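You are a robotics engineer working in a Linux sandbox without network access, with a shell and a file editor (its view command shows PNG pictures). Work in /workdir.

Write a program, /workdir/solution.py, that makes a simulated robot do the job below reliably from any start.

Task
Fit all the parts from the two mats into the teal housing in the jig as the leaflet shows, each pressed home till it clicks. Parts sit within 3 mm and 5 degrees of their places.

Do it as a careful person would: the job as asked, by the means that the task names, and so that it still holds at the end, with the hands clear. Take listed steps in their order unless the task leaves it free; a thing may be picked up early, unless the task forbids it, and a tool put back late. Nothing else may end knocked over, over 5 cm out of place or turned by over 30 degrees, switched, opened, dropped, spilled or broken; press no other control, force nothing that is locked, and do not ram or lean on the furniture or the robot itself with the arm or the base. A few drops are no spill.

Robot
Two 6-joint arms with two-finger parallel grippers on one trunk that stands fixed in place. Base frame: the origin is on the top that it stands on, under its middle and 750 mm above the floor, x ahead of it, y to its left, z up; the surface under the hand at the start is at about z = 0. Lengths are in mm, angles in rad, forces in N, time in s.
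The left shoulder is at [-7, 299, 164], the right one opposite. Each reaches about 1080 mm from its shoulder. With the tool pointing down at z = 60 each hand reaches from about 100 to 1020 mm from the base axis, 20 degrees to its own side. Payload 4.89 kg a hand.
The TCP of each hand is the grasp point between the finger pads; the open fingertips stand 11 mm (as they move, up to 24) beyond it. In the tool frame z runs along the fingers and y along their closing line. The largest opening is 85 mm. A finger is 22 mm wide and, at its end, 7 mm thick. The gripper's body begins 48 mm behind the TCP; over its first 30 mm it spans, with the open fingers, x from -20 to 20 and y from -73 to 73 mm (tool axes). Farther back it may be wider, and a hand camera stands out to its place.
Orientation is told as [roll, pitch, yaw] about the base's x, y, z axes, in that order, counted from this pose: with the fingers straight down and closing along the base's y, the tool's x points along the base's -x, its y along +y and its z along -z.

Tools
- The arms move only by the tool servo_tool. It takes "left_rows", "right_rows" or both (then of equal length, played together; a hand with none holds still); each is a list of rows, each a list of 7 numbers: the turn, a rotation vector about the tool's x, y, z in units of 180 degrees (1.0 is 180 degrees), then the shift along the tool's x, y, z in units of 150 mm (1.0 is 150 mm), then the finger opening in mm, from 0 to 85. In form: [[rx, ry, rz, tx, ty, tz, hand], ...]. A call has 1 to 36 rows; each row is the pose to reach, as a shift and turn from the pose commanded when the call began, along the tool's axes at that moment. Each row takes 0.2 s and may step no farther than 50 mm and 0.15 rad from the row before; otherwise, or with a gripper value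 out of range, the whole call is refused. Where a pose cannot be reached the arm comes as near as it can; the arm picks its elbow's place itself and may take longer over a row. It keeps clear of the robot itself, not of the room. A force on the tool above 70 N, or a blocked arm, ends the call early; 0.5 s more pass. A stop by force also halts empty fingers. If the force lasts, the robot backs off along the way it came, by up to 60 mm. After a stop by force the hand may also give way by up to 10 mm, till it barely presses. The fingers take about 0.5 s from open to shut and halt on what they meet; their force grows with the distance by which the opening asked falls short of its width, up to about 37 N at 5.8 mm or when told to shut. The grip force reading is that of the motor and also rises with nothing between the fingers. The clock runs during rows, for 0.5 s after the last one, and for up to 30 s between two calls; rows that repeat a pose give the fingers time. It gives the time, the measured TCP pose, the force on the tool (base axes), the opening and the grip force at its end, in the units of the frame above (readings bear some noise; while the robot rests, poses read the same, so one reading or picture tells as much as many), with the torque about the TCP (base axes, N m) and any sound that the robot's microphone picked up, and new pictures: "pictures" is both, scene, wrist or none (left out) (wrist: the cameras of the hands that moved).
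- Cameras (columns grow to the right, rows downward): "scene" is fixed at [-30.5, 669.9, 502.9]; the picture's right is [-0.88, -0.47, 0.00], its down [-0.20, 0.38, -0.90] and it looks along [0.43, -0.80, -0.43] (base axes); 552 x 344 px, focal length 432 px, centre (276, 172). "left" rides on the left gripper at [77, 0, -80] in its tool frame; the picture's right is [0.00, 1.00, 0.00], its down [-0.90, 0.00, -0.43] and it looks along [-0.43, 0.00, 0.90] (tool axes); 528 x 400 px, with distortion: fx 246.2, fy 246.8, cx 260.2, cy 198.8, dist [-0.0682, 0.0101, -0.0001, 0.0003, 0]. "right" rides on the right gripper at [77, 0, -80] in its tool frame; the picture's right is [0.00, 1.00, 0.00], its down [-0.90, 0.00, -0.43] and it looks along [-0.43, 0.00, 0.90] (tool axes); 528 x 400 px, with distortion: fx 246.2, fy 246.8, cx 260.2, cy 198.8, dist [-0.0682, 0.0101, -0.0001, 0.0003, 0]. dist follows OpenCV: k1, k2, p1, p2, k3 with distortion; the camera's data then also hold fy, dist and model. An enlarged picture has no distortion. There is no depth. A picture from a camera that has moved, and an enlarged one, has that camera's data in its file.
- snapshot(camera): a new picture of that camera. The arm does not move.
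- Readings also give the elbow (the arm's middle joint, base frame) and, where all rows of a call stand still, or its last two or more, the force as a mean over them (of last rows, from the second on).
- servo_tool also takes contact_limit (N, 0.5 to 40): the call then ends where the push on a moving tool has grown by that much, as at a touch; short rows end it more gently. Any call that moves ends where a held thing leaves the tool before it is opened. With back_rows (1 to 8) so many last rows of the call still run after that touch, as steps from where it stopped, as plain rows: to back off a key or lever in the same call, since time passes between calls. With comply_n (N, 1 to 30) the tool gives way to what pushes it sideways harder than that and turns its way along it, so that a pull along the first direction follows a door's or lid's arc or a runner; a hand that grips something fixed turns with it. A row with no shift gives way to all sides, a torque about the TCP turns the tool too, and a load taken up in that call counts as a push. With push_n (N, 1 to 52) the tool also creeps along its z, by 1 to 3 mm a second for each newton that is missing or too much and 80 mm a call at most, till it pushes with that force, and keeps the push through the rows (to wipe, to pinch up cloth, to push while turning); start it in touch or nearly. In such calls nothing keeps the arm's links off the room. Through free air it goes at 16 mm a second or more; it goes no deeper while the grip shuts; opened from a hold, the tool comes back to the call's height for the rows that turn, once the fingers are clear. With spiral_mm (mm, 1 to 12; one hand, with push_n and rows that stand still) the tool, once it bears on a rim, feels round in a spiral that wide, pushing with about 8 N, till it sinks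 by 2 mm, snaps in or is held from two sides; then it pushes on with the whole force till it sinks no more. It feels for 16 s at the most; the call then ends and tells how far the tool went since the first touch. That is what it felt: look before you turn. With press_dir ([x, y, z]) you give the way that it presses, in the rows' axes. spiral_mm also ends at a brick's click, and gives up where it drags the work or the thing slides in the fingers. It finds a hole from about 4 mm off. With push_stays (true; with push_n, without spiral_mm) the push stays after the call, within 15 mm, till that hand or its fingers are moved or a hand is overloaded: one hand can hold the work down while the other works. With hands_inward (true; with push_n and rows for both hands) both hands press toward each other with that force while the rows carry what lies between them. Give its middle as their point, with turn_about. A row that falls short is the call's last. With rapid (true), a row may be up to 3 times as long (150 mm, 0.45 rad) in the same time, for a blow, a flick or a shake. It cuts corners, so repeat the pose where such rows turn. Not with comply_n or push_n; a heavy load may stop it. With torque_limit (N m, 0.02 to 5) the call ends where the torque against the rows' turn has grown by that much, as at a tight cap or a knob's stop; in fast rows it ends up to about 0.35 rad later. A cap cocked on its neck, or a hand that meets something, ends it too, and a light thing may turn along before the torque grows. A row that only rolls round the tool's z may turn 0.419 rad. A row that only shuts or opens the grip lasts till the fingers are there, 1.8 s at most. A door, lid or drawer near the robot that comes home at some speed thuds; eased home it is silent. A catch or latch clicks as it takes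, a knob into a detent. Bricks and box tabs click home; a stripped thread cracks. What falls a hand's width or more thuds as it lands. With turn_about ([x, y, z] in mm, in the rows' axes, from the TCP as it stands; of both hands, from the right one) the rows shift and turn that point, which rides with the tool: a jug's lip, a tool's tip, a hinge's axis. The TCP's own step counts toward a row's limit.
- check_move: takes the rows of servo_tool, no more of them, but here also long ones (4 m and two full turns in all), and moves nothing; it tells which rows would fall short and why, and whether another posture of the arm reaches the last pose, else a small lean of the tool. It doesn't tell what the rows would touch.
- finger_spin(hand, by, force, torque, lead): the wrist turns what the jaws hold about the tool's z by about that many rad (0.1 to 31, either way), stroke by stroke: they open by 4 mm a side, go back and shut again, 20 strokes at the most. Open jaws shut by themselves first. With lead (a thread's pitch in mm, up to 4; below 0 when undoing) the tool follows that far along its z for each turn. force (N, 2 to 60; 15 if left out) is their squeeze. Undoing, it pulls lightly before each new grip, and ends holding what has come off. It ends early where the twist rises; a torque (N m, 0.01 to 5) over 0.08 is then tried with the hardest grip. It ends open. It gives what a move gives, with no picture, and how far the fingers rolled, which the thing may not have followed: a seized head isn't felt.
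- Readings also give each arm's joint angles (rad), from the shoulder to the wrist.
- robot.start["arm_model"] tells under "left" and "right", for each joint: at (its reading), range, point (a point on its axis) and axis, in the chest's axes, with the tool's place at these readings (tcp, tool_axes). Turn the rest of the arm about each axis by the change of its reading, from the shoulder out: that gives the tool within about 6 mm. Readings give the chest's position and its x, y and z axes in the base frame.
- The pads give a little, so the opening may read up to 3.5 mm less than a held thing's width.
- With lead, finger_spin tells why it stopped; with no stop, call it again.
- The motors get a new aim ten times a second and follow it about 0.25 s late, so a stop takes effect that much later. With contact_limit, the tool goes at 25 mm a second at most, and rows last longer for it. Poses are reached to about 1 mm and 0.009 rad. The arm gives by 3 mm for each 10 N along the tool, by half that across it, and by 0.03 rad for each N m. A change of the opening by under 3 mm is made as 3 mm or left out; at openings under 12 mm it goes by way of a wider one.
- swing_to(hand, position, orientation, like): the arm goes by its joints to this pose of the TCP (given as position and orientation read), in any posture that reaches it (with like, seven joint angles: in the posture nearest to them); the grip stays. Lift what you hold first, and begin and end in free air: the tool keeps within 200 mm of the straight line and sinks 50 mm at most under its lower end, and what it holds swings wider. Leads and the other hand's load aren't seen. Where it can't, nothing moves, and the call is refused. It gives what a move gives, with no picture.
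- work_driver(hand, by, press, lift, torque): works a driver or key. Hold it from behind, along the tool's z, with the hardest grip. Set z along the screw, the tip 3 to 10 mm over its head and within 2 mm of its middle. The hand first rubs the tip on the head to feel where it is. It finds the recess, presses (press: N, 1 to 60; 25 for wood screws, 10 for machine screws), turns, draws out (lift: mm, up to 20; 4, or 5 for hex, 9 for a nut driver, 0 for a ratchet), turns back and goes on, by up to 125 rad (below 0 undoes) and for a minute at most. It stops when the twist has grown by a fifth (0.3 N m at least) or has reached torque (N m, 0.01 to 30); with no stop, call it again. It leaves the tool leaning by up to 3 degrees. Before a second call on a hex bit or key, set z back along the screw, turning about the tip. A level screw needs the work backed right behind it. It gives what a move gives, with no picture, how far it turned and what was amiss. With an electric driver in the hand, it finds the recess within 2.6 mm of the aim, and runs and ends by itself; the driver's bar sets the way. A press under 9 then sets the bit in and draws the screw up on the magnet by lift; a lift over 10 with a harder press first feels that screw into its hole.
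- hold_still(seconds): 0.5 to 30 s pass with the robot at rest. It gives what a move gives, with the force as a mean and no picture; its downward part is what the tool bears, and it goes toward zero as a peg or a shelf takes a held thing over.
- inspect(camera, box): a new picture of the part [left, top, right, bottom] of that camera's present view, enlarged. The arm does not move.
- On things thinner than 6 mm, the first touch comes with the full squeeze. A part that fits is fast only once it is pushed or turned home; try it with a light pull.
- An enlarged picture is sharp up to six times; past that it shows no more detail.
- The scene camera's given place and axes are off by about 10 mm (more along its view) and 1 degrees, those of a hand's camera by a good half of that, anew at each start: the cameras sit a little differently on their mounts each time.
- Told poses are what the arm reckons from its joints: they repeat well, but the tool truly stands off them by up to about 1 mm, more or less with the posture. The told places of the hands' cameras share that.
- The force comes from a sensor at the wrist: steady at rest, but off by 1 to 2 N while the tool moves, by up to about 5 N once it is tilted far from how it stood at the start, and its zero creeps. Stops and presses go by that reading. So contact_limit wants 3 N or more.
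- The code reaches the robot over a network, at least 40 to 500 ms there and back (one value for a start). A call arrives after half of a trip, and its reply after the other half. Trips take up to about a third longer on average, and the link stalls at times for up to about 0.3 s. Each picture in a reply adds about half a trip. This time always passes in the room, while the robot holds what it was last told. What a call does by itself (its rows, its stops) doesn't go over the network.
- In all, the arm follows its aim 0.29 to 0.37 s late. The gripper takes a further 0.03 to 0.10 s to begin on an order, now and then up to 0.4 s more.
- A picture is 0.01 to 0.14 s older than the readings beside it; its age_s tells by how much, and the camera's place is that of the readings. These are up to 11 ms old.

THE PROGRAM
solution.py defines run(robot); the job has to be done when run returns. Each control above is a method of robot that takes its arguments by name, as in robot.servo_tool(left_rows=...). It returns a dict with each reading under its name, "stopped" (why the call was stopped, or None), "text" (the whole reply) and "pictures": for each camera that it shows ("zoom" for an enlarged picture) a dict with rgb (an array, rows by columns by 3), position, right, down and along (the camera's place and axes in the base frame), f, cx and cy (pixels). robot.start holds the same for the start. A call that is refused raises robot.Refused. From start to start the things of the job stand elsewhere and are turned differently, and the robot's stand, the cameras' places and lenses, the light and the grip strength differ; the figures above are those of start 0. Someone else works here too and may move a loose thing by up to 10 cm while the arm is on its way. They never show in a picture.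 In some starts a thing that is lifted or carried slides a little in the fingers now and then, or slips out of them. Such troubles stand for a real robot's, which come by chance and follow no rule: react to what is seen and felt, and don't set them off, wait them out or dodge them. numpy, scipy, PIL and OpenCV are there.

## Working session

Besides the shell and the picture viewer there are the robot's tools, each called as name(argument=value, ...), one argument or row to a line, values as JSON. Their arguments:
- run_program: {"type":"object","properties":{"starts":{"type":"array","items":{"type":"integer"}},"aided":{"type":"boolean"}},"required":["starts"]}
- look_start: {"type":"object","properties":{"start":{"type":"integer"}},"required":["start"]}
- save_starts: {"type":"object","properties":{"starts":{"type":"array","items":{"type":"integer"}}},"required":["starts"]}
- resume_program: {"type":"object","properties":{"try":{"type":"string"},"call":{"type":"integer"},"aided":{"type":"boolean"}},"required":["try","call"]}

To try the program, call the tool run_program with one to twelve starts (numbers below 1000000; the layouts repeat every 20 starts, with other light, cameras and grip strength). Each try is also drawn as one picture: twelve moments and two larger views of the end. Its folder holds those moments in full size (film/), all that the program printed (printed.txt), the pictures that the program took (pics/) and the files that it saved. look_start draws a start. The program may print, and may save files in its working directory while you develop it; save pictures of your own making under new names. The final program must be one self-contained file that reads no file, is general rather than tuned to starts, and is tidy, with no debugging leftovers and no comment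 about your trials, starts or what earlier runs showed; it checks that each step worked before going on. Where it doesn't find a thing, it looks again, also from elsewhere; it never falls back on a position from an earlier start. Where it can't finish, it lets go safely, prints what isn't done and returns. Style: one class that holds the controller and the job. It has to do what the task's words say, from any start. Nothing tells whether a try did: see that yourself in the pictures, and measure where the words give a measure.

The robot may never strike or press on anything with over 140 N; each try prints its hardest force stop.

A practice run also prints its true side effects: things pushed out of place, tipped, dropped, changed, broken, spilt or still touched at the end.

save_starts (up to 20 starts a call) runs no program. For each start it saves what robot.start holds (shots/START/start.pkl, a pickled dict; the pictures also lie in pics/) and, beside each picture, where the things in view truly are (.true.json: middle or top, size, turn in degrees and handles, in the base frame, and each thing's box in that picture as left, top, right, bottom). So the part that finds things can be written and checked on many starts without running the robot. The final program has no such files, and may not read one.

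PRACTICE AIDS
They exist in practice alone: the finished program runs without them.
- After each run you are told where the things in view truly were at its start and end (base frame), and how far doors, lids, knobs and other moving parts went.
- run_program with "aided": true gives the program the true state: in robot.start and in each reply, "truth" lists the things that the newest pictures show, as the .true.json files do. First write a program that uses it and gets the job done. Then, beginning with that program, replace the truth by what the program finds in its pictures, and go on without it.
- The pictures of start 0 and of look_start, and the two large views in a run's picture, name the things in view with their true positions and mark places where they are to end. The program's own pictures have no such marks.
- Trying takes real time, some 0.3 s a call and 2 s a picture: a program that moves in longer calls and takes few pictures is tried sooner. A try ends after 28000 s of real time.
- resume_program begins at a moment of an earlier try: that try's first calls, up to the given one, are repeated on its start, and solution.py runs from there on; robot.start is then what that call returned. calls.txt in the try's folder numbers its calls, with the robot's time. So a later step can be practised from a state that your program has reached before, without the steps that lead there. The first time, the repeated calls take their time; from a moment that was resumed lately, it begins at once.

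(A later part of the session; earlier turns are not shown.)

View /workdir/dev/m_scene0.png

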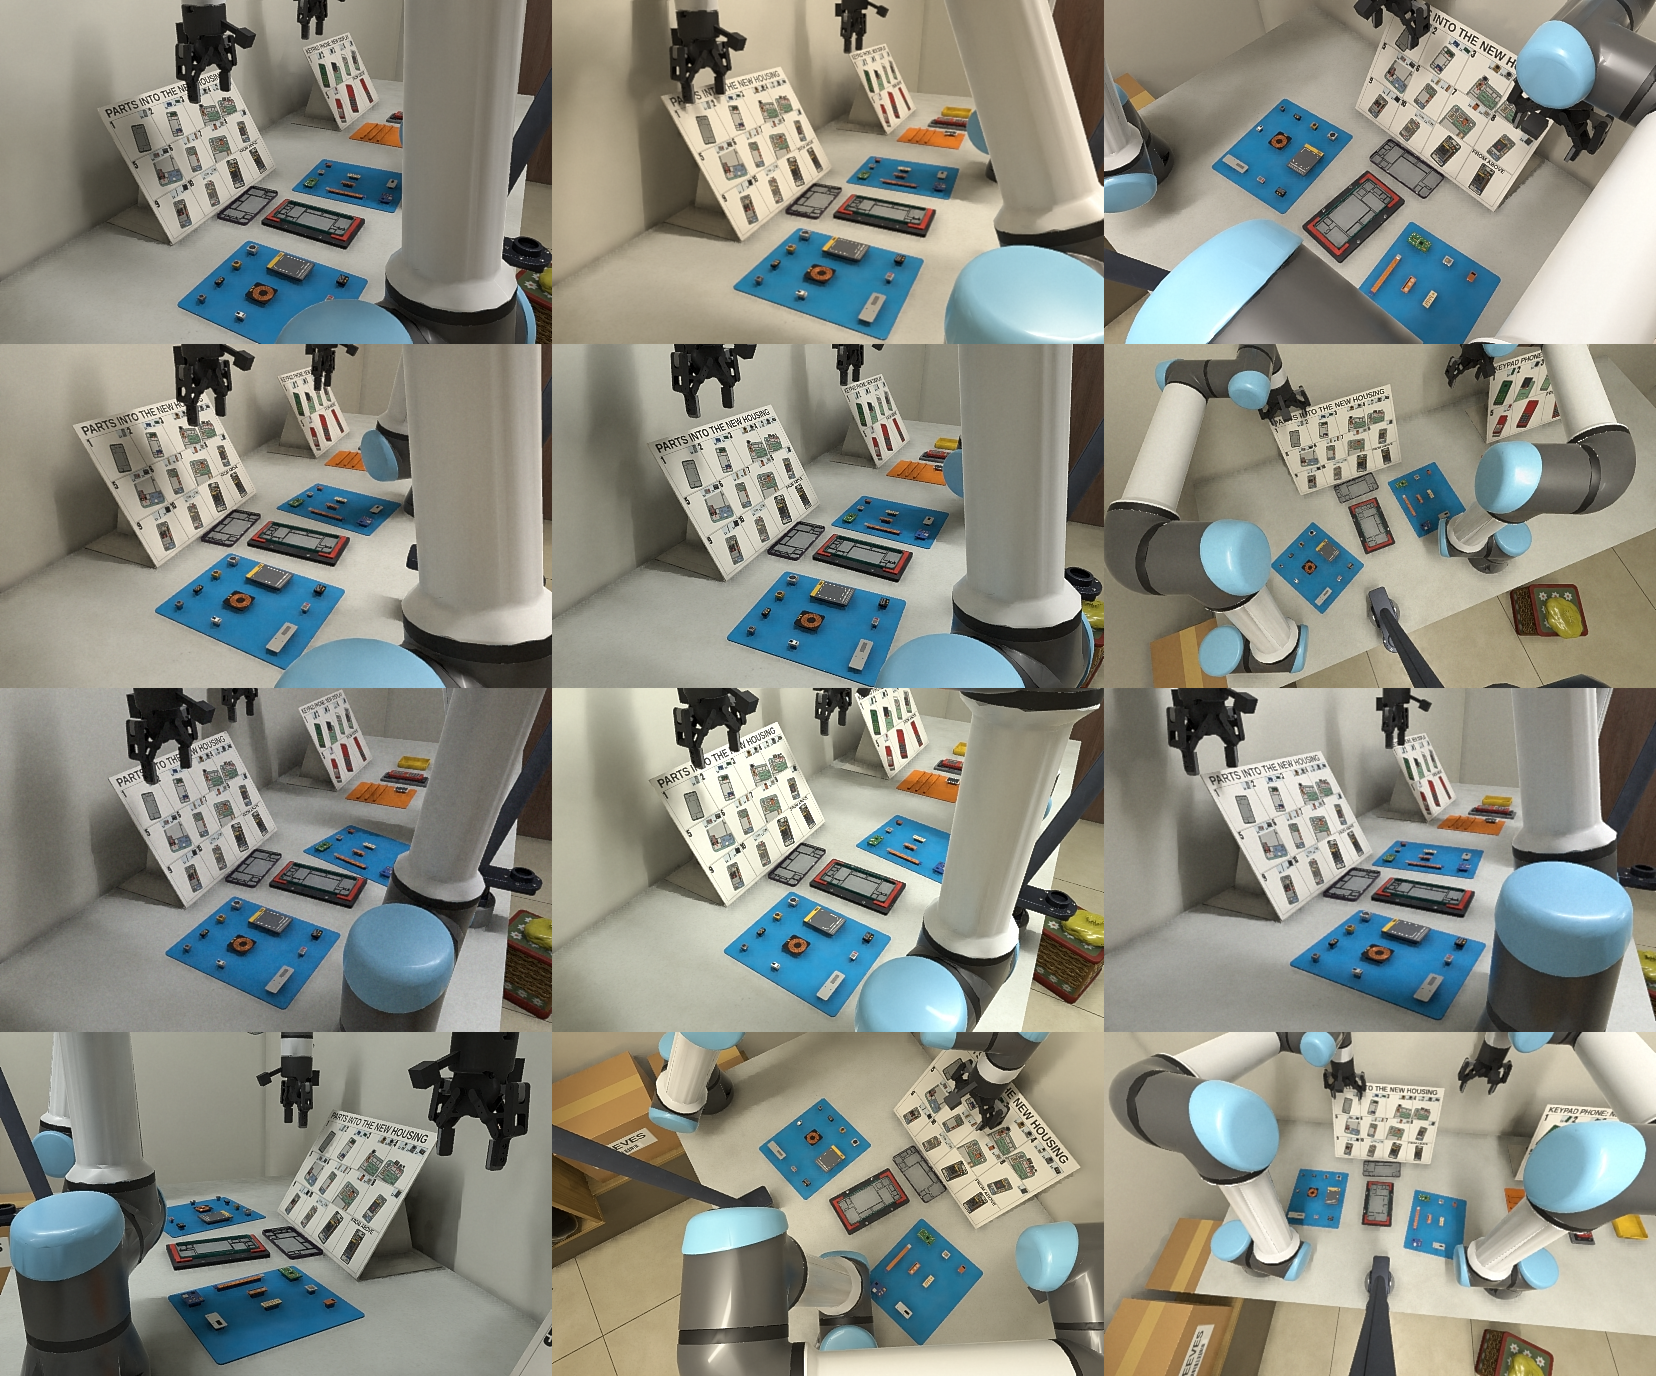

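```bash
cd /workdir; cat > dev/lay2.py <<'E'
import json,glob,pickle,numpy as np,cv2
A={}
for s in range(20):
    T={}
    for c in ['scene','left','right']:
        for t in json.load(open(f'shots/{s}/pics/000_{c}.true.json'))['things']: T[t['name']]=t
    for n,t in T.items(): A.setdefault(n,[]).append((s,t))
    d=pickle.load(open(f'shots/{s}/start.pkl','rb'))
    print(s,d['chest position'],np.round(d['chest axes'],3).tolist(),d['arm_model']['left']['point'][0],d['arm_model']['right']['point'][0], d['left_joint angles'], d['right_joint angles'], d['left_orientation'],d['right_orientation'])
for n,l in A.items():
    print(n,len(l),l[0])
E
python3 dev/lay2.py
```

```text
0 [-0.0, -0.0, 164.0] [[1.0, 0.0, 0.0], [0.0, 1.0, 0.0], [0.0, 0.0, 1.0]] [60.0, 420.0, 0.0] [60.0, -420.0, 0.0] [0.504, 0.134, 0.0, 1.553, 1.688, 1.571, 0.506] [-0.436, -0.131, 0.0, 1.719, 1.588, 1.571, -0.438] [0.0, 0.0, 0.0] [0.0, 0.0, 0.002]
1 [0.2, -0.1, 163.8] [[1.0, 0.0, 0.0], [0.0, 1.0, 0.0], [0.0, 0.0, 1.0]] [60.0, 420.0, 0.0] [60.0, -420.0, 0.0] [0.353, 0.445, 0.0, 1.25, 1.695, 1.571, 0.353] [-0.375, -0.066, 0.0, 1.749, 1.682, 1.571, -0.375] [0.0, 0.0, 0.0] [0.0, -0.002, 0.0]
2 [-0.2, 0.1, 164.0] [[1.0, 0.0, 0.0], [0.0, 1.0, 0.0], [0.0, 0.0, 1.0]] [60.0, 420.0, 0.0] [60.0, -420.0, 0.0] [0.344, 0.201, 0.0, 1.552, 1.752, 1.571, 0.342] [0.061, -0.103, 0.0, 1.765, 1.663, 1.571, 0.061] [0.0, 0.0, -0.001] [0.0, -0.002, 0.0]
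3 [-0.1, 0.1, 163.9] [[1.0, 0.0, 0.0], [0.0, 1.0, 0.0], [0.0, 0.0, 1.0]] [60.0, 420.0, 0.0] [60.0, -420.0, 0.0] [0.634, 0.291, 0.0, 1.419, 1.71, 1.571, 0.634] [-0.791, -0.206, 0.0, 1.979, 1.773, 1.571, -0.791] [0.0, 0.0, 0.0] [0.0, 0.0, 0.0]
4 [-0.1, -0.1, 164.1] [[1.0, 0.0, 0.0], [0.0, 1.0, 0.0], [0.0, 0.0, 1.0]] [60.0, 420.0, 0.0] [60.0, -420.0, 0.0] [0.372, 0.216, 0.0, 1.363, 1.58, 1.571, 0.372] [-0.447, -0.08, 0.0, 1.735, 1.655, 1.571, -0.447] [0.0, 0.0, 0.002] [0.0, -0.002, 0.0]
5 [0.2, 0.0, 164.1] [[1.0, 0.0, 0.0], [0.0, 1.0, 0.0], [0.0, 0.0, 1.0]] [60.0, 420.0, 0.0] [60.0, -420.0, 0.0] [0.353, 0.37, 0.0, 1.246, 1.618, 1.571, 0.354] [-0.401, -0.059, 0.0, 1.679, 1.621, 1.571, -0.4] [0.0, -0.002, 0.0] [0.0, 0.0, 0.0]
6 [-0.0, 0.1, 164.1] [[1.0, 0.0, 0.0], [0.0, 1.0, 0.0], [0.0, 0.0, 1.0]] [60.0, 420.0, 0.0] [60.0, -420.0, 0.0] [0.066, -0.098, 0.0, 1.756, 1.658, 1.571, 0.066] [0.106, 0.264, 0.0, 1.388, 1.651, 1.571, 0.105] [0.0, 0.0, 0.0] [0.0, 0.0, 0.0]
7 [0.1, -0.1, 164.0] [[1.0, 0.0, 0.0], [0.0, 1.0, 0.0], [0.0, 0.0, 1.0]] [60.0, 420.0, 0.0] [60.0, -420.0, 0.0] [0.201, 0.035, 0.0, 1.583, 1.618, 1.571, 0.202] [0.143, -0.009, 0.0, 1.78, 1.772, 1.571, 0.143] [0.0, 0.002, 0.0] [0.0, 0.0, 0.0]
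8 [-0.1, 0.0, 164.0] [[1.0, 0.0, 0.0], [0.0, 1.0, 0.0], [0.0, 0.0, 1.0]] [60.0, 420.0, 0.0] [60.0, -420.0, 0.0] [0.059, 0.201, 0.0, 1.503, 1.705, 1.571, 0.059] [-0.079, -0.105, 0.0, 1.841, 1.733, 1.569, -0.077] [0.0, 0.0, 0.0] [0.001, 0.002, 0.0]
9 [-0.0, -0.1, 163.9] [[1.0, 0.0, 0.0], [0.0, 1.0, 0.0], [0.0, 0.0, 1.0]] [60.0, 420.0, 0.0] [60.0, -420.0, 0.0] [0.333, 0.202, 0.0, 1.614, 1.817, 1.571, 0.333] [-0.401, -0.026, 0.0, 1.782, 1.756, 1.573, -0.398] [0.0, 0.0, 0.0] [-0.002, 0.0, -0.004]
10 [0.0, 0.1, 164.1] [[1.0, 0.0, 0.0], [0.0, 1.0, 0.0], [0.0, 0.0, 1.0]] [60.0, 420.0, 0.0] [60.0, -420.0, 0.0] [0.627, 0.525, 0.0, 1.134, 1.66, 1.571, 0.627] [-0.459, -0.323, 0.0, 1.906, 1.583, 1.571, -0.459] [0.0, 0.0, 0.0] [0.0, 0.0, 0.0]
11 [0.1, -0.1, 164.0] [[1.0, 0.0, 0.0], [0.0, 1.0, 0.0], [0.0, 0.0, 1.0]] [60.0, 420.0, 0.0] [60.0, -420.0, 0.0] [0.19, 0.269, 0.0, 1.532, 1.801, 1.571, 0.19] [0.038, 0.115, 0.0, 1.508, 1.621, 1.571, 0.038] [0.0, 0.0, 0.0] [0.0, 0.0, 0.0]
12 [-0.0, 0.1, 164.0] [[1.0, 0.0, 0.0], [0.0, 1.0, 0.0], [0.0, 0.0, 1.0]] [60.0, 420.0, 0.0] [60.0, -420.0, 0.0] [0.421, 0.272, 0.0, 1.332, 1.602, 1.571, 0.419] [-0.354, 0.059, 0.0, 1.529, 1.59, 1.569, -0.354] [0.0, 0.0, 0.0] [0.0, -0.002, -0.002]
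13 [0.1, -0.0, 164.0] [[1.0, 0.0, 0.0], [0.0, 1.0, 0.0], [0.0, 0.0, 1.0]] [60.0, 420.0, 0.0] [60.0, -420.0, 0.0] [-0.028, 0.133, 0.0, 1.691, 1.826, 1.571, -0.028] [-0.031, 0.145, 0.0, 1.662, 1.806, 1.571, -0.031] [0.0, 0.0, 0.0] [0.0, 0.0, 0.0]
14 [-0.2, -0.0, 164.0] [[1.0, 0.0, 0.0], [0.0, 1.0, 0.0], [0.0, 0.0, 1.0]] [60.0, 420.0, 0.0] [60.0, -420.0, 0.0] [0.07, 0.204, 0.0, 1.445, 1.649, 1.571, 0.07] [0.0, -0.141, 0.0, 1.939, 1.798, 1.571, 0.0] [0.0, 0.0, 0.0] [0.0, 0.0, 0.0]
15 [-0.0, -0.0, 163.7] [[1.0, 0.0, 0.0], [0.0, 1.0, 0.0], [0.0, 0.0, 1.0]] [60.0, 420.0, 0.0] [60.0, -420.0, 0.0] [-1.26, 0.126, 0.0, 1.674, 1.799, 1.571, -1.26] [0.695, 0.11, 0.0, 1.515, 1.627, 1.571, 0.695] [0.0, 0.0, 0.0] [0.0, 0.0, 0.0]
16 [0.1, 0.0, 164.1] [[1.0, 0.0, 0.0], [0.0, 1.0, 0.0], [0.0, 0.0, 1.0]] [60.0, 420.0, 0.0] [60.0, -420.0, 0.0] [0.148, 0.243, 0.0, 1.417, 1.658, 1.571, 0.148] [-0.066, -0.065, 0.0, 1.756, 1.691, 1.571, -0.066] [0.0, 0.0, 0.0] [0.0, 0.0, 0.0]
17 [-0.2, 0.2, 164.0] [[1.0, 0.0, 0.0], [0.0, 1.0, 0.0], [0.0, 0.0, 1.0]] [60.0, 420.0, 0.0] [60.0, -420.0, 0.0] [0.417, 0.269, 0.0, 1.332, 1.6, 1.571, 0.417] [-0.356, -0.318, 0.0, 1.976, 1.66, 1.571, -0.356] [0.0, 0.0, 0.0] [0.0, -0.002, 0.0]
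18 [-0.1, -0.1, 164.0] [[1.0, 0.0, 0.0], [0.0, 1.0, 0.0], [0.0, 0.0, 1.0]] [60.0, 420.0, 0.0] [60.0, -420.0, 0.0] [0.386, 0.241, 0.0, 1.463, 1.703, 1.571, 0.386] [-0.147, 0.08, 0.0, 1.581, 1.663, 1.574, -0.148] [0.0, 0.0, 0.0] [-0.004, 0.0, 0.0]
19 [0.1, -0.1, 164.0] [[1.0, 0.0, 0.0], [0.0, 1.0, 0.0], [0.0, 0.0, 1.0]] [60.0, 420.0, 0.0] [60.0, -420.0, 0.0] [0.278, 0.115, 0.0, 1.534, 1.649, 1.571, 0.278] [-0.04, -0.024, 0.0, 1.623, 1.599, 1.571, -0.04] [0.0, 0.0, 0.0] [0.0, 0.0, 0.0]
main camera 18 (0, {'name': 'main camera', 'centre': [362.0, 87.0, 15.0], 'size': [18.0, 18.0, 7.0], 'yaw': -91.0, 'tilt': 0, 'foot_top_z': [11.0, 18.0]})
wide-angle camera 16 (0, {'name': 'wide-angle camera', 'centre': [362.0, 141.0, 14.0], 'size': [14.0, 14.0, 6.0], 'yaw': -91.0, 'tilt': 0, 'foot_top_z': [11.0, 18.0]})
earpiece speaker 15 (0, {'name': 'earpiece speaker', 'centre': [363.0, 193.0, 14.0], 'size': [18.0, 10.0, 5.0], 'yaw': -91.0, 'tilt': 0, 'foot_top_z': [11.0, 16.0]})
selfie camera 15 (0, {'name': 'selfie camera', 'centre': [363.0, 241.0, 14.0], 'size': [11.0, 11.0, 5.0], 'yaw': -91.0, 'tilt': 0, 'foot_top_z': [11.0, 16.0]})
headphone socket 12 (0, {'name': 'headphone socket', 'centre': [285.0, 244.0, 14.0], 'size': [8.0, 15.0, 5.0], 'yaw': -91.0, 'tilt': 0, 'foot_top_z': [11.0, 16.0]})
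mainboard 20 (0, {'name': 'mainboard', 'centre': [388.0, -229.0, 13.0], 'size': [46.0, 26.0, 4.0], 'yaw': -88.0, 'tilt': 0, 'foot_top_z': [11.0, 15.0], 'box': [420, 48, 456, 71]})
battery pack 20 (0, {'name': 'battery pack', 'centre': [274.0, 98.0, 14.0], 'size': [52.0, 73.0, 6.0], 'yaw': -91.0, 'tilt': 0, 'foot_top_z': [11.0, 17.0]})
side key module 19 (0, {'name': 'side key module', 'centre': [304.0, -264.0, 13.0], 'size': [12.0, 34.0, 3.0], 'yaw': -88.0, 'tilt': 0, 'foot_top_z': [11.0, 14.0], 'box': [420, -13, 435, 5]})
aerial module 19 (0, {'name': 'aerial module', 'centre': [306.0, -312.0, 13.0], 'size': [12.0, 33.0, 3.0], 'yaw': -88.0, 'tilt': 0, 'foot_top_z': [11.0, 14.0], 'box': [386, -15, 400, 4]})
buzzer motor 14 (0, {'name': 'buzzer motor', 'centre': [178.0, 145.0, 13.0], 'size': [16.0, 10.0, 5.0], 'yaw': -91.0, 'tilt': 0, 'foot_top_z': [11.0, 16.0]})
loudspeaker 19 (0, {'name': 'loudspeaker', 'centre': [178.0, 89.0, 14.0], 'size': [21.0, 16.0, 5.0], 'yaw': -91.0, 'tilt': 0, 'foot_top_z': [11.0, 16.0]})
charging board 18 (0, {'name': 'charging board', 'centre': [198.0, -237.0, 14.0], 'size': [39.0, 28.0, 5.0], 'yaw': -88.0, 'tilt': 0, 'foot_top_z': [11.0, 16.0]})
card reader 17 (0, {'name': 'card reader', 'centre': [391.0, -296.0, 12.0], 'size': [17.0, 16.0, 3.0], 'yaw': -88.0, 'tilt': 0, 'foot_top_z': [11.0, 14.0], 'box': [385, 53, 400, 66]})
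shield can 18 (0, {'name': 'shield can', 'centre': [393.0, -350.0, 12.0], 'size': [12.0, 20.0, 3.0], 'yaw': -88.0, 'tilt': 0, 'foot_top_z': [11.0, 14.0], 'box': [351, 52, 362, 68]})
charging coil 20 (0, {'name': 'charging coil', 'centre': [285.0, 182.0, 12.0], 'size': [40.0, 44.0, 2.0], 'yaw': -91.0, 'tilt': 0, 'foot_top_z': [11.0, 13.0]})
link board 20 (0, {'name': 'link board', 'centre': [292.0, -217.0, 12.0], 'size': [9.0, 99.0, 3.0], 'yaw': -88.0, 'tilt': 0, 'foot_top_z': [11.0, 14.0], 'box': [450, -11, 468, 25]})
long cover plate 8 (2, {'name': 'long cover plate', 'centre': [210.0, 262.0, 12.0], 'size': [62.0, 21.0, 2.0], 'yaw': -80.0, 'tilt': 0, 'foot_top_z': [11.0, 13.0]})
leaflet 8 (2, {'name': 'leaflet', 'centre': [614.0, -20.0, 133.0], 'size': [420.0, 193.0, 265.0], 'yaw': -90.0, 'tilt': 0, 'foot_top_z': [0.0, 265.0], 'box': [274, 143, 537, 375]})
short cover plate 9 (5, {'name': 'short cover plate', 'centre': [244.0, -335.0, 12.0], 'size': [42.0, 19.0, 2.0], 'yaw': -85.0, 'tilt': 0, 'foot_top_z': [11.0, 13.0]})
scuffed housing 3 (5, {'name': 'scuffed housing', 'centre': [473.0, -70.0, 5.0], 'size': [78.0, 164.0, 10.0], 'yaw': 3.0, 'tilt': 0, 'foot_top_z': [0.0, 10.0], 'box': [450, 69, 536, 128]})
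parts mat 4 (5, {'name': 'parts mat', 'centre': [328.0, -680.0, 6.0], 'size': [180.0, 200.0, 11.0], 'yaw': -90.0, 'tilt': 0, 'foot_top_z': [0.0, 11.0], 'box': [48, -16, 186, 67]})
teal housing 2 (10, {'name': 'teal housing', 'centre': [308.0, -120.0, 15.0], 'size': [78.0, 164.0, 10.0], 'yaw': -90.0, 'tilt': 0, 'foot_top_z': [10.0, 20.0], 'box': [448, -11, 536, 115]})
```

View /workdir/dev/m_scene1.png

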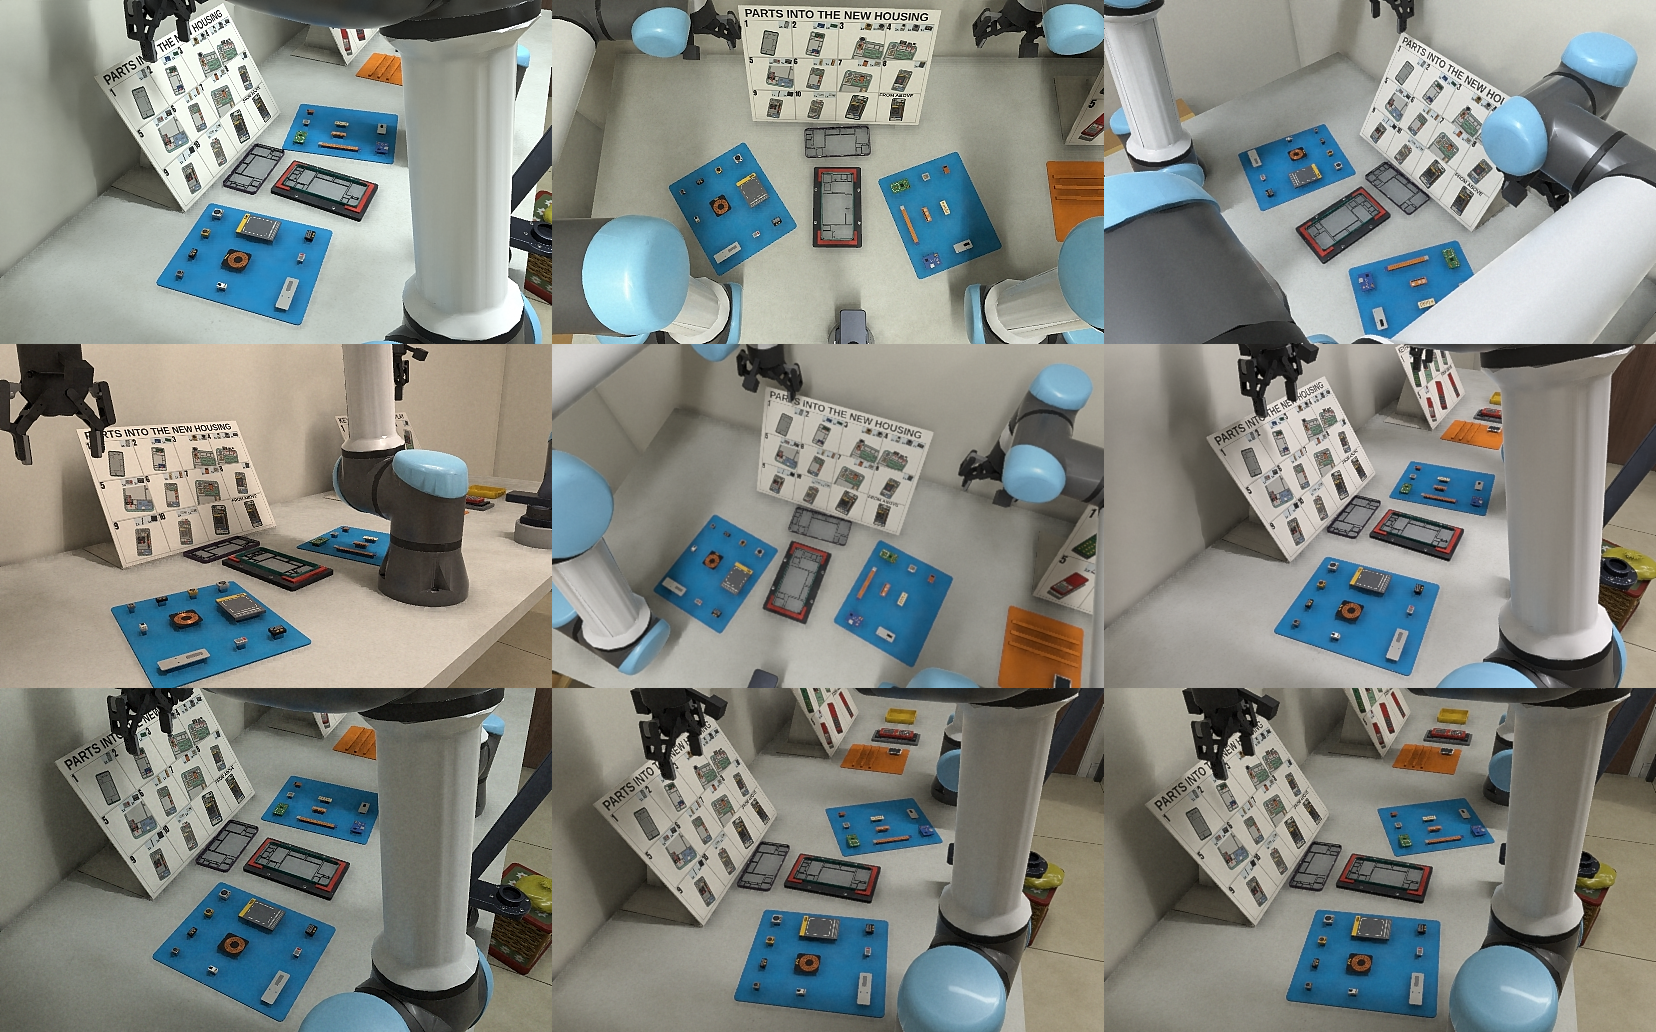

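```bash
cd /workdir; cat > dev/lib.py <<'E'
import numpy as np, cv2, pickle, json
from scipy.spatial.transform import Rotation as Rot
R0=np.diag([-1.,1.,-1.])
def RPY(r=0,p=0,y=0): return Rot.from_euler('xyz',[r,p,y]).as_matrix()@R0
class B:
    def __init__(s,robot):
        s.r=robot; s.last=robot.start; s.n=0
        s.cmd={h:(np.array(s.last[h+'_position'],float),RPY(*s.last[h+'_orientation'])) for h in('left','right')}
        s.op={h:min(85.,s.last[h+'_opening']) for h in('left','right')}
    def pose(s,h): return np.array(s.last[h+'_position'],float),RPY(*s.last[h+'_orientation'])
    def rows(s,h,p,R,op,step=40,astep=.13):
        p0,Rr=s.cmd[h]
        d=Rr.T@(np.array(p,float)-p0); rv=Rot.from_matrix(Rr.T@R).as_rotvec()
        n=int(max(1,np.ceil(np.linalg.norm(d)/step),np.ceil(np.linalg.norm(rv)/astep)))
        return [[*(rv*k/n/np.pi),*(d*k/n/150),op] for k in range(1,n+1)]
    def go(s,h,p,R=None,op=None,step=40,hold=0,**kw):
        if R is None: R=s.cmd[h][1]
        if op is None: op=s.op[h]
        rows=s.rows(h,p,R,op,step); rows+= [rows[-1]]*hold
        rows=[[float(v) for v in r] for r in rows]
        s.last=s.r.servo_tool(**{h+'_rows':rows},**kw)
        s.op[h]=op
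        s.cmd[h]=(np.array(p,float),R) if not s.last['stopped'] else s.pose(h)
        return s.last
    def show(s,h,tag=''):
        l=s.last
        print(tag,l['clock'],l[h+'_position'],l[h+'_orientation'],'F',l[h+'_contact_force'],'M',l[h+'_moment'],'op',l[h+'_opening'],l[h+'_gripper_force'],'stop',l['stopped'],{k:v for k,v in l.items() if 'sound' in k or 'heard' in k})
    def save(s,pic,name,h=None):
        d=dict(pic)
        if h: d['tool']=s.pose(h)
        d['truth']=s.last.get('truth')
        pickle.dump(d,open(name+'.pkl','wb'))
        cv2.imwrite(name+'.png',pic['rgb'][...,::-1])
    def snap(s,h,name):
        r=s.r.snapshot(camera=h); s.save(r['pictures'][h],name,h if h!='scene' else None); return r
    def zoom(s,h,box,name):
        r=s.r.inspect(camera=h,box=[int(b) for b in box]); s.save(r['pictures']['zoom'],name,h if h!='scene' else None); return r
E
cat dev/lib.py > solution.py; cat >> solution.py <<'E'
def run(robot):
    b=B(robot)
    print(robot.start.get('truth'))
    h='left'
    b.go(h,[380,0,300]); b.show(h)
    # leaflet
    R=RPY(0,-0.5,0)
    along=R@np.array([-.43,0,.903]); 
    cam=np.array([614,-70,133])-along*300
    p=cam-R@np.array([77,0,-80])
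    b.go(h,p,R); b.show(h); print(b.last['text'])
    r=b.snap(h,'leaf'); print(r['text']); print(r.keys())
    for i in range(4):
        for j in range(3):
            u=260+(i-1.5)*84; v=199+(j-1)*76-14
            r=b.zoom(h,[u-52,v-48,u+52,v+48],f'leaf_{i}{j}')
    print(r['text']); print({k:(v if k!='rgb' else v.shape) for k,v in r['pictures']['zoom'].items()})
    R=RPY(0,0.444,0)
    def look(x,y,d,name):
        along=R@np.array([-.43,0,.903]); cam=np.array([x,y,15])-along*d
        b.go(h,cam-R@np.array([77,0,-80]),R); b.show(h); b.snap(h,name)
    look(308,-70,220,'hous')
    b.zoom(h,[260-60,199-110,260+60,199+110],'hous_z')
    b.zoom(h,[260-55,199-100,260+55,199-0],'hous_z1')
    b.zoom(h,[260-55,199-50,260+55,199+50],'hous_z2')
    b.zoom(h,[260-55,199-0,260+55,199+100],'hous_z3')
    look(270,165,260,'matL')
    b.zoom(h,[260-125,199-125,260+125,199+125],'matL_z')
    b.go(h,[300,300,300],RPY())
    h='right'
    look(290,-290,260,'matR')
    b.zoom(h,[260-125,199-125,260+125,199+125],'matR_z')
E
```

```text
(no output)
```

run_program(
  starts=[0],
  aided=true,
)

```text
start 0: the program ran to its end; ended at 18 s after 28 calls; force stops 0; side effects: none; picture: runs/003_start0/film.png
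truly, at the start (base frame, mm): main camera middle [362.0, 87.0, 15.0], turned -91.0 degrees; wide-angle camera middle [362.0, 141.0, 14.0], turned -91.0 degrees; earpiece speaker middle [363.0, 193.0, 14.0], turned -91.0 degrees; selfie camera middle [363.0, 241.0, 14.0], turned -91.0 degrees; headphone socket middle [285.0, 244.0, 14.0], turned -91.0 degrees; mainboard middle [388.0, -229.0, 13.0], turned -88.0 degrees; battery pack middle [274.0, 98.0, 14.0], turned -91.0 degrees; side key module middle [304.0, -264.0, 13.0], turned -88.0 degrees; aerial module middle [306.0, -312.0, 13.0], turned -88.0 degrees; buzzer motor middle [178.0, 145.0, 13.0], turned -91.0 degrees; loudspeaker middle [178.0, 89.0, 14.0], turned -91.0 degrees; charging board middle [198.0, -237.0, 14.0], turned -88.0 degrees; card reader middle [391.0, -296.0, 12.0], turned -88.0 degrees; shield can middle [393.0, -350.0, 12.0], turned -88.0 degrees; charging coil middle [285.0, 182.0, 12.0], turned -91.0 degrees; link board middle [292.0, -217.0, 12.0], turned -88.0 degrees
truly, at the end (base frame, mm): main camera middle [362.0, 87.0, 15.0], turned -91.0 degrees; wide-angle camera middle [362.0, 141.0, 14.0], turned -91.0 degrees; earpiece speaker middle [363.0, 193.0, 14.0], turned -91.0 degrees; selfie camera middle [363.0, 241.0, 14.0], turned -91.0 degrees; headphone socket middle [285.0, 244.0, 14.0], turned -91.0 degrees; mainboard middle [388.0, -229.0, 13.0], turned -88.0 degrees; battery pack middle [274.0, 98.0, 14.0], turned -91.0 degrees; side key module middle [304.0, -264.0, 13.0], turned -88.0 degrees; aerial module middle [306.0, -312.0, 13.0], turned -88.0 degrees; buzzer motor middle [178.0, 145.0, 13.0], turned -91.0 degrees; loudspeaker middle [178.0, 89.0, 14.0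], turned -91.0 degrees; charging board middle [198.0, -237.0, 14.0], turned -88.0 degrees; card reader middle [391.0, -296.0, 12.0], turned -88.0 degrees; shield can middle [393.0, -350.0, 12.0], turned -88.0 degrees; charging coil middle [285.0, 182.0, 12.0], turned -91.0 degrees; link board middle [292.0, -217.0, 12.0], turned -88.0 degrees
4.0], 'size': [21.0, 16.0, 5.0], 'yaw': -91.0, 'tilt': 0, 'foot_top_z': [11.0, 16.0]}, {'name': 'charging board', 'centre': [198.0, -237.0, 14.0], 'size': [39.0, 28.0, 5.0], 'yaw': -88.0, 'tilt': 0, 'foot_top_z': [11.0, 16.0]}, {'name': 'card reader', 'centre': [391.0, -296.0, 12.0], 'size': [17.0, 16.0, 3.0], 'yaw': -88.0, 'tilt': 0, 'foot_top_z': [11.0, 14.0]}, {'name': 'shield can', 'centre': [393.0, -350.0, 12.0], 'size': [12.0, 20.0, 3.0], 'yaw': -88.0, 'tilt': 0, 'foot_top_z': [11.0, 14.0]}, {'name': 'charging coil', 'centre': [285.0, 182.0, 12.0], 'size': [40.0, 44.0, 2.0], 'yaw': -91.0, 'tilt': 0, 'foot_top_z': [11.0, 13.0]}, {'name': 'link board', 'centre': [292.0, -217.0, 12.0], 'size': [9.0, 99.0, 3.0], 'yaw': -88.0, 'tilt': 0, 'foot_top_z': [11.0, 14.0]}]
 1.3 [379.2, -0.2, 300.1] [0.002, -0.004, 0.001] F [0.5, -0.8, -0.1] M [0.11, 0.07, 0.0] op 85.2 0.0 stop None {}
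 2.9 [476.4, -69.7, 275.2] [0.0, -0.492, 0.004] F [-1.1, -0.7, -0.8] M [0.12, -0.22, 0.06] op 85.2 0.0 stop None {}
clock: 2.9
left_position: [476.4, -69.7, 275.2]
left_orientation: [0.0, -0.492, 0.004]
left_contact_force: [-1.1, -0.7, -0.8]
left_moment: [0.12, -0.22, 0.06]
left_opening: 85.2
left_gripper_force: 0.0
left_joint angles: [0.784, 0.225, 0.0, 1.67, 2.257, 1.911, 0.724]
left_elbow: [122.1, 348.0, 577.9]
right_position: [512.3, -482.9, 336.6]
right_orientation: [0.0, 0.0, 0.002]
right_contact_force: [-0.3, -0.2, 0.0]
right_moment: [0.02, -0.03, 0.0]
right_opening: 85.2
right_gripper_force: 0.1
right_joint angles: [-0.436, -0.131, 0.0, 1.719, 1.588, 1.571, -0.438]
right_elbow: [13.1, -389.9, 585.0]
left joints allow a turn about the tool's z of: [3.665, -2.269]
chest position: [-0.0, -0.0, 164.0]
chest axes: [[1.0, 0.0, 0.0], [0.0, 1.0, 0.0], [0.0, 0.0, 1.0]]
taken
dict_keys(['stopped', 'text', 'taken', 'truth', 'pictures'])
3.95 times; it has an f, cx and cy of its own
{'position': array([370. , -70.2, 310. ]), 'right': array([-0.0023,  1.    , -0.0024]), 'down': array([0.5895, 0.0033, 0.8077]), 'along': array([ 8.077e-01,  4.000e-04, -5.895e-01]), 'f': 971.3, 'cx': -250.6, 'cy': -56.2, 'age_s': 0.026, 'rgb': (399, 528, 3)}
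 9.0 [343.7, -70.5, 129.9] [0.002, 0.444, 0.003] F [-0.3, 0.5, 0.5] M [-0.11, -0.07, 0.06] op 85.2 0.0 stop None {}
 12.6 [304.2, 164.7, 169.7] [-0.005, 0.443, 0.002] F [-0.2, -0.5, 0.2] M [0.04, -0.05, -0.01] op 85.2 0.2 stop None {}
 17.3 [324.8, -289.9, 169.6] [-0.004, 0.442, -0.003] F [-1.2, 0.6, 1.1] M [-0.07, -0.18, 0.0] op 85.2 0.1 stop None {}
```

```bash
cd /workdir; ls runs/003_start0 runs/003_start0/*/; cat runs/003_start0/calls.txt | head; cd runs/003_start0; python3 -c "
import cv2,numpy as np,glob
f=lambda n: cv2.resize(cv2.imread(glob.glob('**/'+n+'.png',recursive=True)[0])[::-1,::-1],(528,480))
for j in range(3):
  m=np.vstack([np.hstack([f(f'leaf_{3-i-2*k}{2-j}') for i in range(2)]) for k in range(2)])
  cv2.imwrite(f'/workdir/dev/leaf{j}.png',m)
"
```

```text
runs/003_start0:
calls.txt
film
film.png
hous.pkl
hous.png
hous_z.pkl
hous_z.png
hous_z1.pkl
hous_z1.png
hous_z2.pkl
hous_z2.png
hous_z3.pkl
hous_z3.png
leaf.pkl
leaf.png
leaf_00.pkl
leaf_00.png
leaf_01.pkl
leaf_01.png
leaf_02.pkl
leaf_02.png
leaf_10.pkl
leaf_10.png
leaf_11.pkl
leaf_11.png
leaf_12.pkl
leaf_12.png
leaf_20.pkl
leaf_20.png
leaf_21.pkl
leaf_21.png
leaf_22.pkl
leaf_22.png
leaf_30.pkl
leaf_30.png
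leaf_31.pkl
leaf_31.png
leaf_32.pkl
leaf_32.png
matL.pkl
matL.png
matL_z.pkl
matL_z.png
matR.pkl
matR.png
matR_z.pkl
matR_z.png
pics
printed.txt
solution.py

runs/003_start0/film/:
00_0s.png
01_0s.png
02_5s.png
03_5s.png
04_5s.png
05_10s.png
06_10s.png
07_17s.png
08_17s.png
09_17s.png
10_18s.png
11_18s.png

runs/003_start0/pics/:
000_left.json
000_left.png
000_right.json
000_right.png
000_scene.json
000_scene.png
003_left.json
003_left.png
004_zoom.json
004_zoom.png
005_zoom.json
005_zoom.png
006_zoom.json
006_zoom.png
007_zoom.json
007_zoom.png
008_zoom.json
008_zoom.png
009_zoom.json
009_zoom.png
010_zoom.json
010_zoom.png
012_zoom.json
012_zoom.png
013_zoom.json
013_zoom.png
014_zoom.json
014_zoom.png
015_zoom.json
015_zoom.png
016_zoom.json
016_zoom.png
018_left.json
018_left.png
019_zoom.json
019_zoom.png
020_zoom.json
020_zoom.png
021_zoom.json
021_zoom.png
022_zoom.json
022_zoom.png
025_left.json
025_left.png
026_zoom.json
026_zoom.png
030_right.json
030_right.png
031_zoom.json
031_zoom.png
1 1.3 s servo_tool
2 2.9 s servo_tool
3 3.0 s snapshot
4 3.3 s inspect
5 3.6 s inspect
6 3.9 s inspect
7 4.2 s inspect
8 4.5 s inspect
9 4.8 s inspect
10 5.1 s inspect
```

View /workdir/runs/003_start0/film.png

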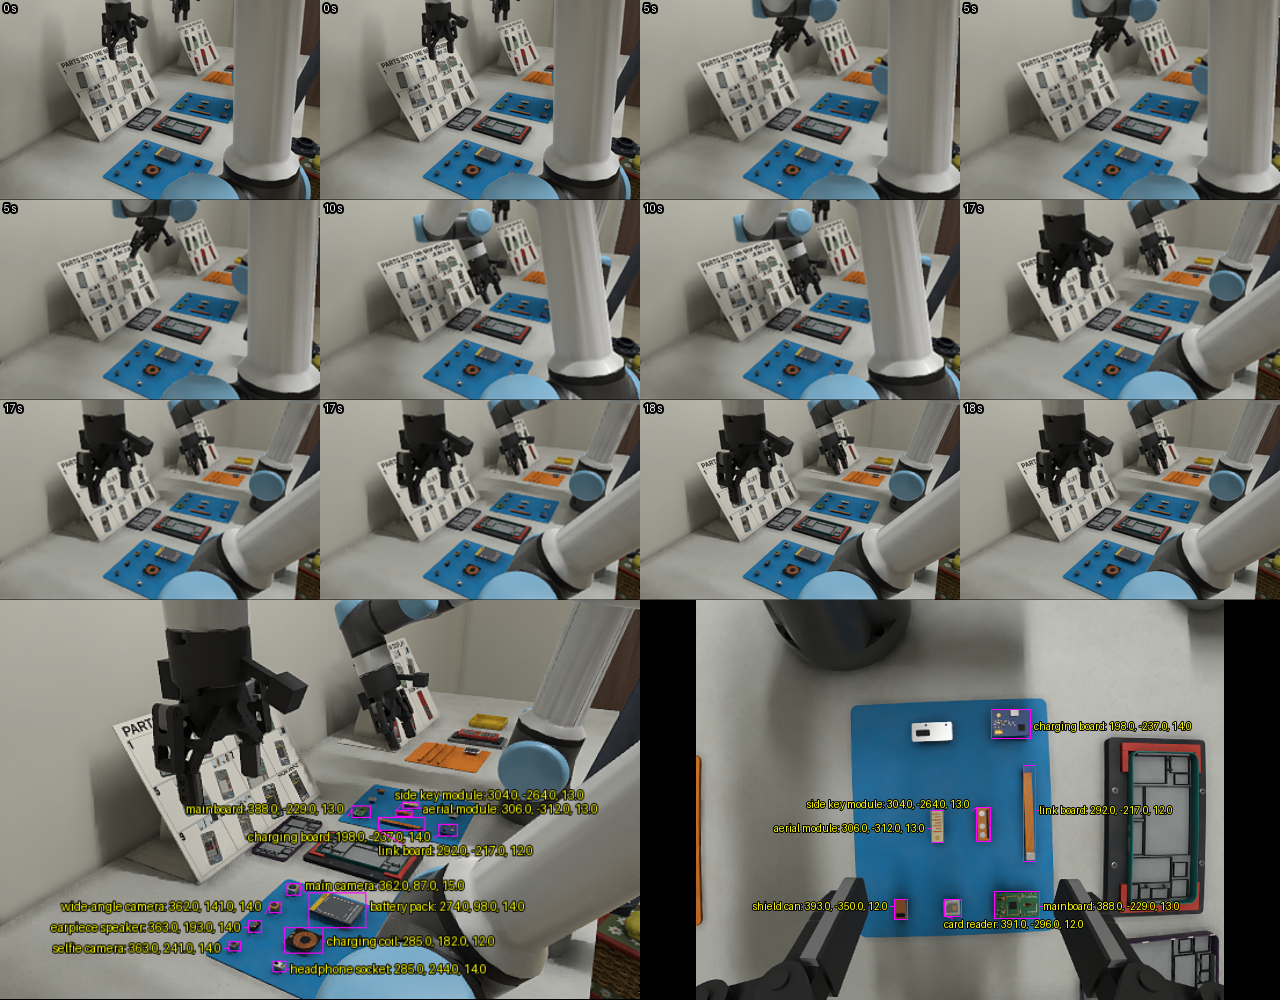

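View /workdir/dev/leaf0.png

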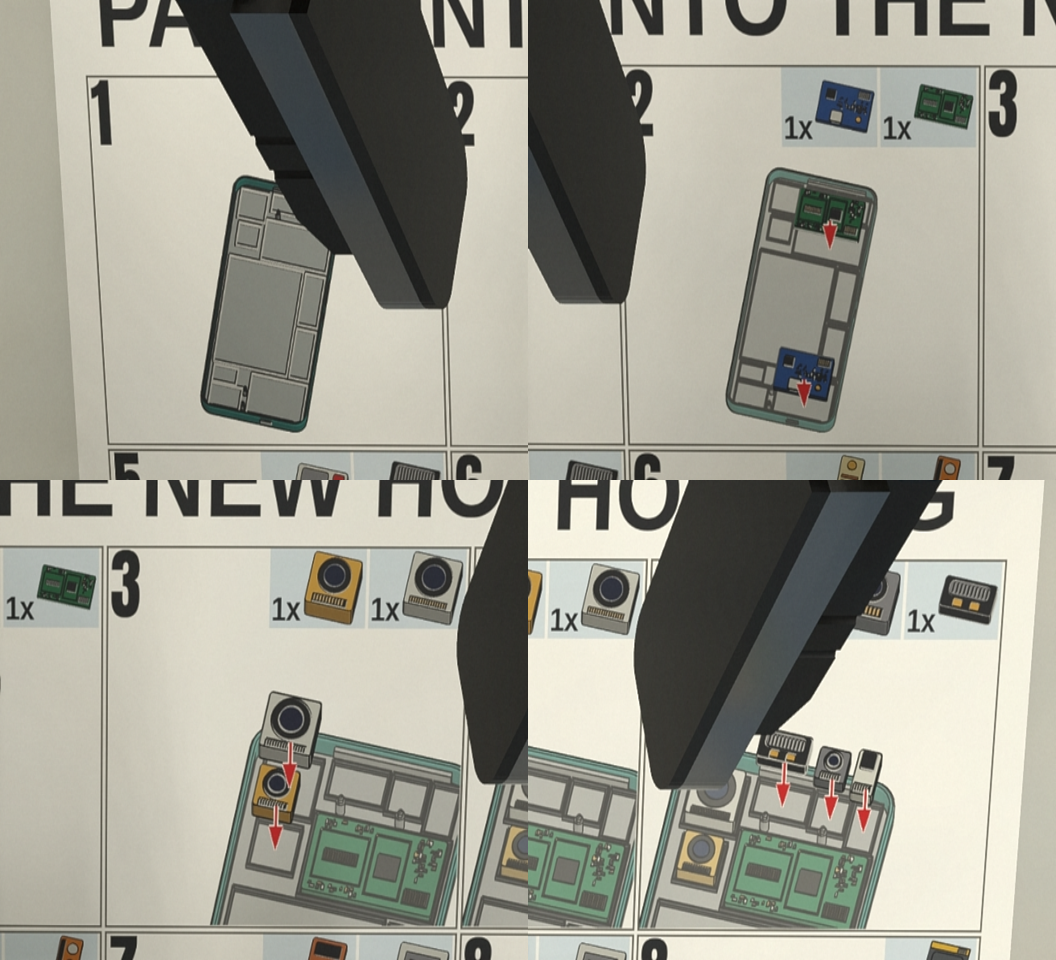

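View /workdir/dev/leaf1.png

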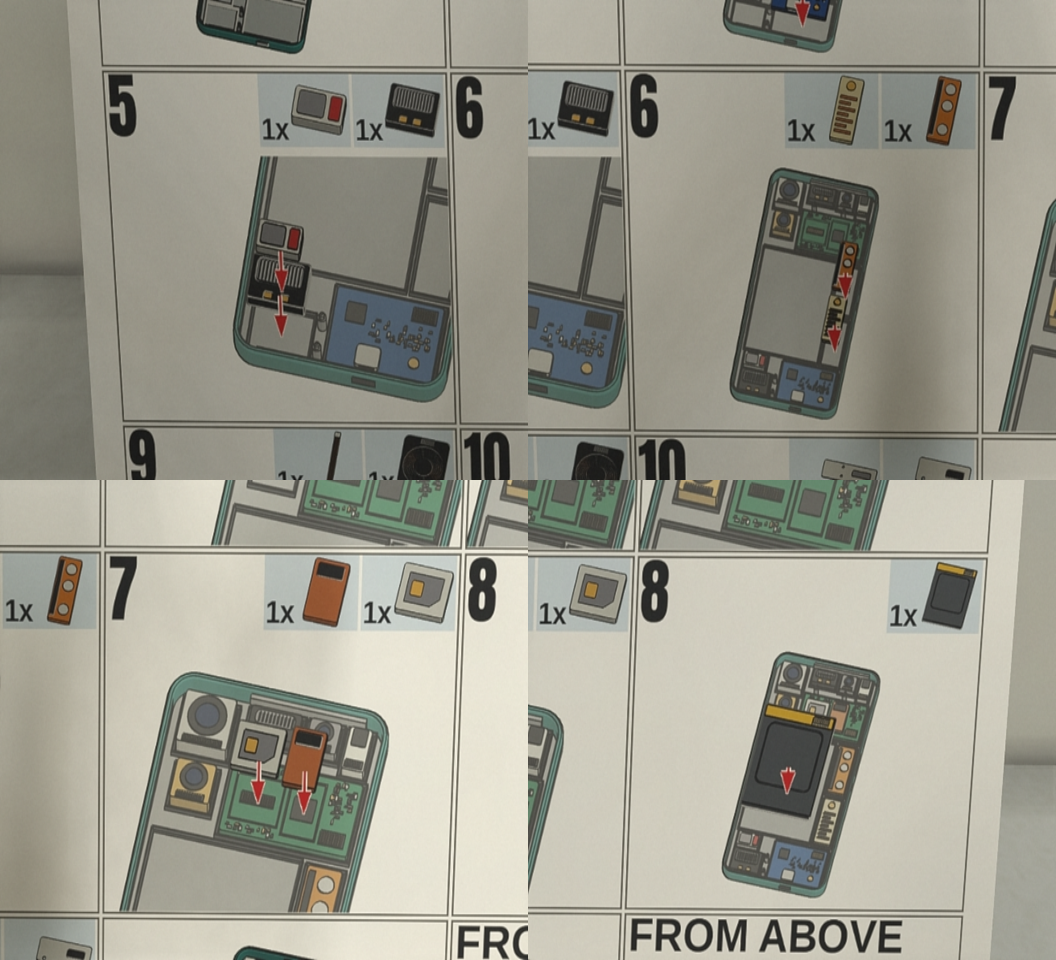

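View /workdir/dev/leaf2.png

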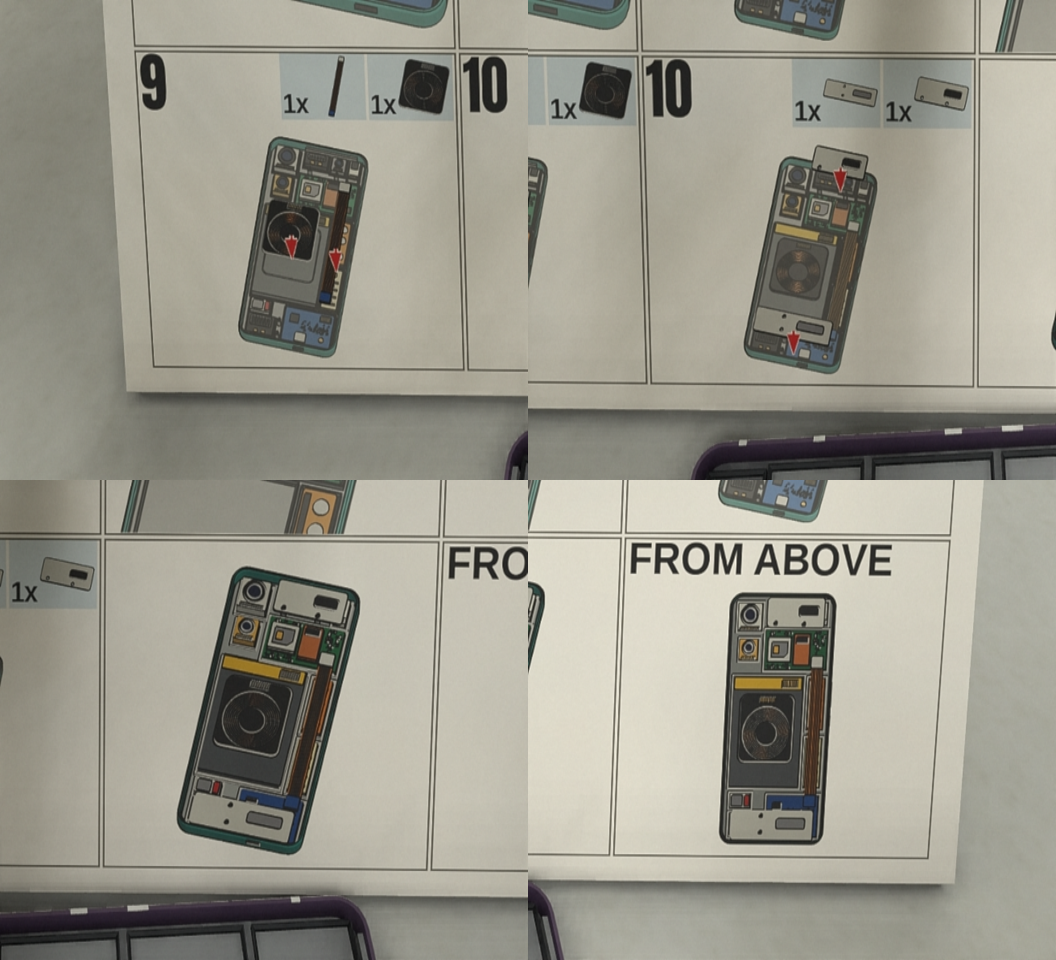

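```bash
cd /workdir/runs/003_start0; python3 -c "
import cv2,numpy as np,glob
f=lambda n: cv2.imread(n+'.png')[::-1,::-1]
for n in ['hous_z','hous_z1','hous_z2','hous_z3','matL_z','matR_z']: print(f(n).shape)
m=np.vstack([f('hous_z3'),f('hous_z1')]); cv2.imwrite('/workdir/dev/a.png',cv2.resize(m,None,fx=1.7,fy=1.7,interpolation=cv2.INTER_CUBIC))
m=np.hstack([f('matL_z'),f('matR_z')]); cv2.imwrite('/workdir/dev/b.png',cv2.resize(m,None,fx=2,fy=2,interpolation=cv2.INTER_CUBIC))
"
```

```text
(399, 528, 3)
(399, 528, 3)
(399, 528, 3)
(399, 528, 3)
(399, 528, 3)
(399, 528, 3)
```

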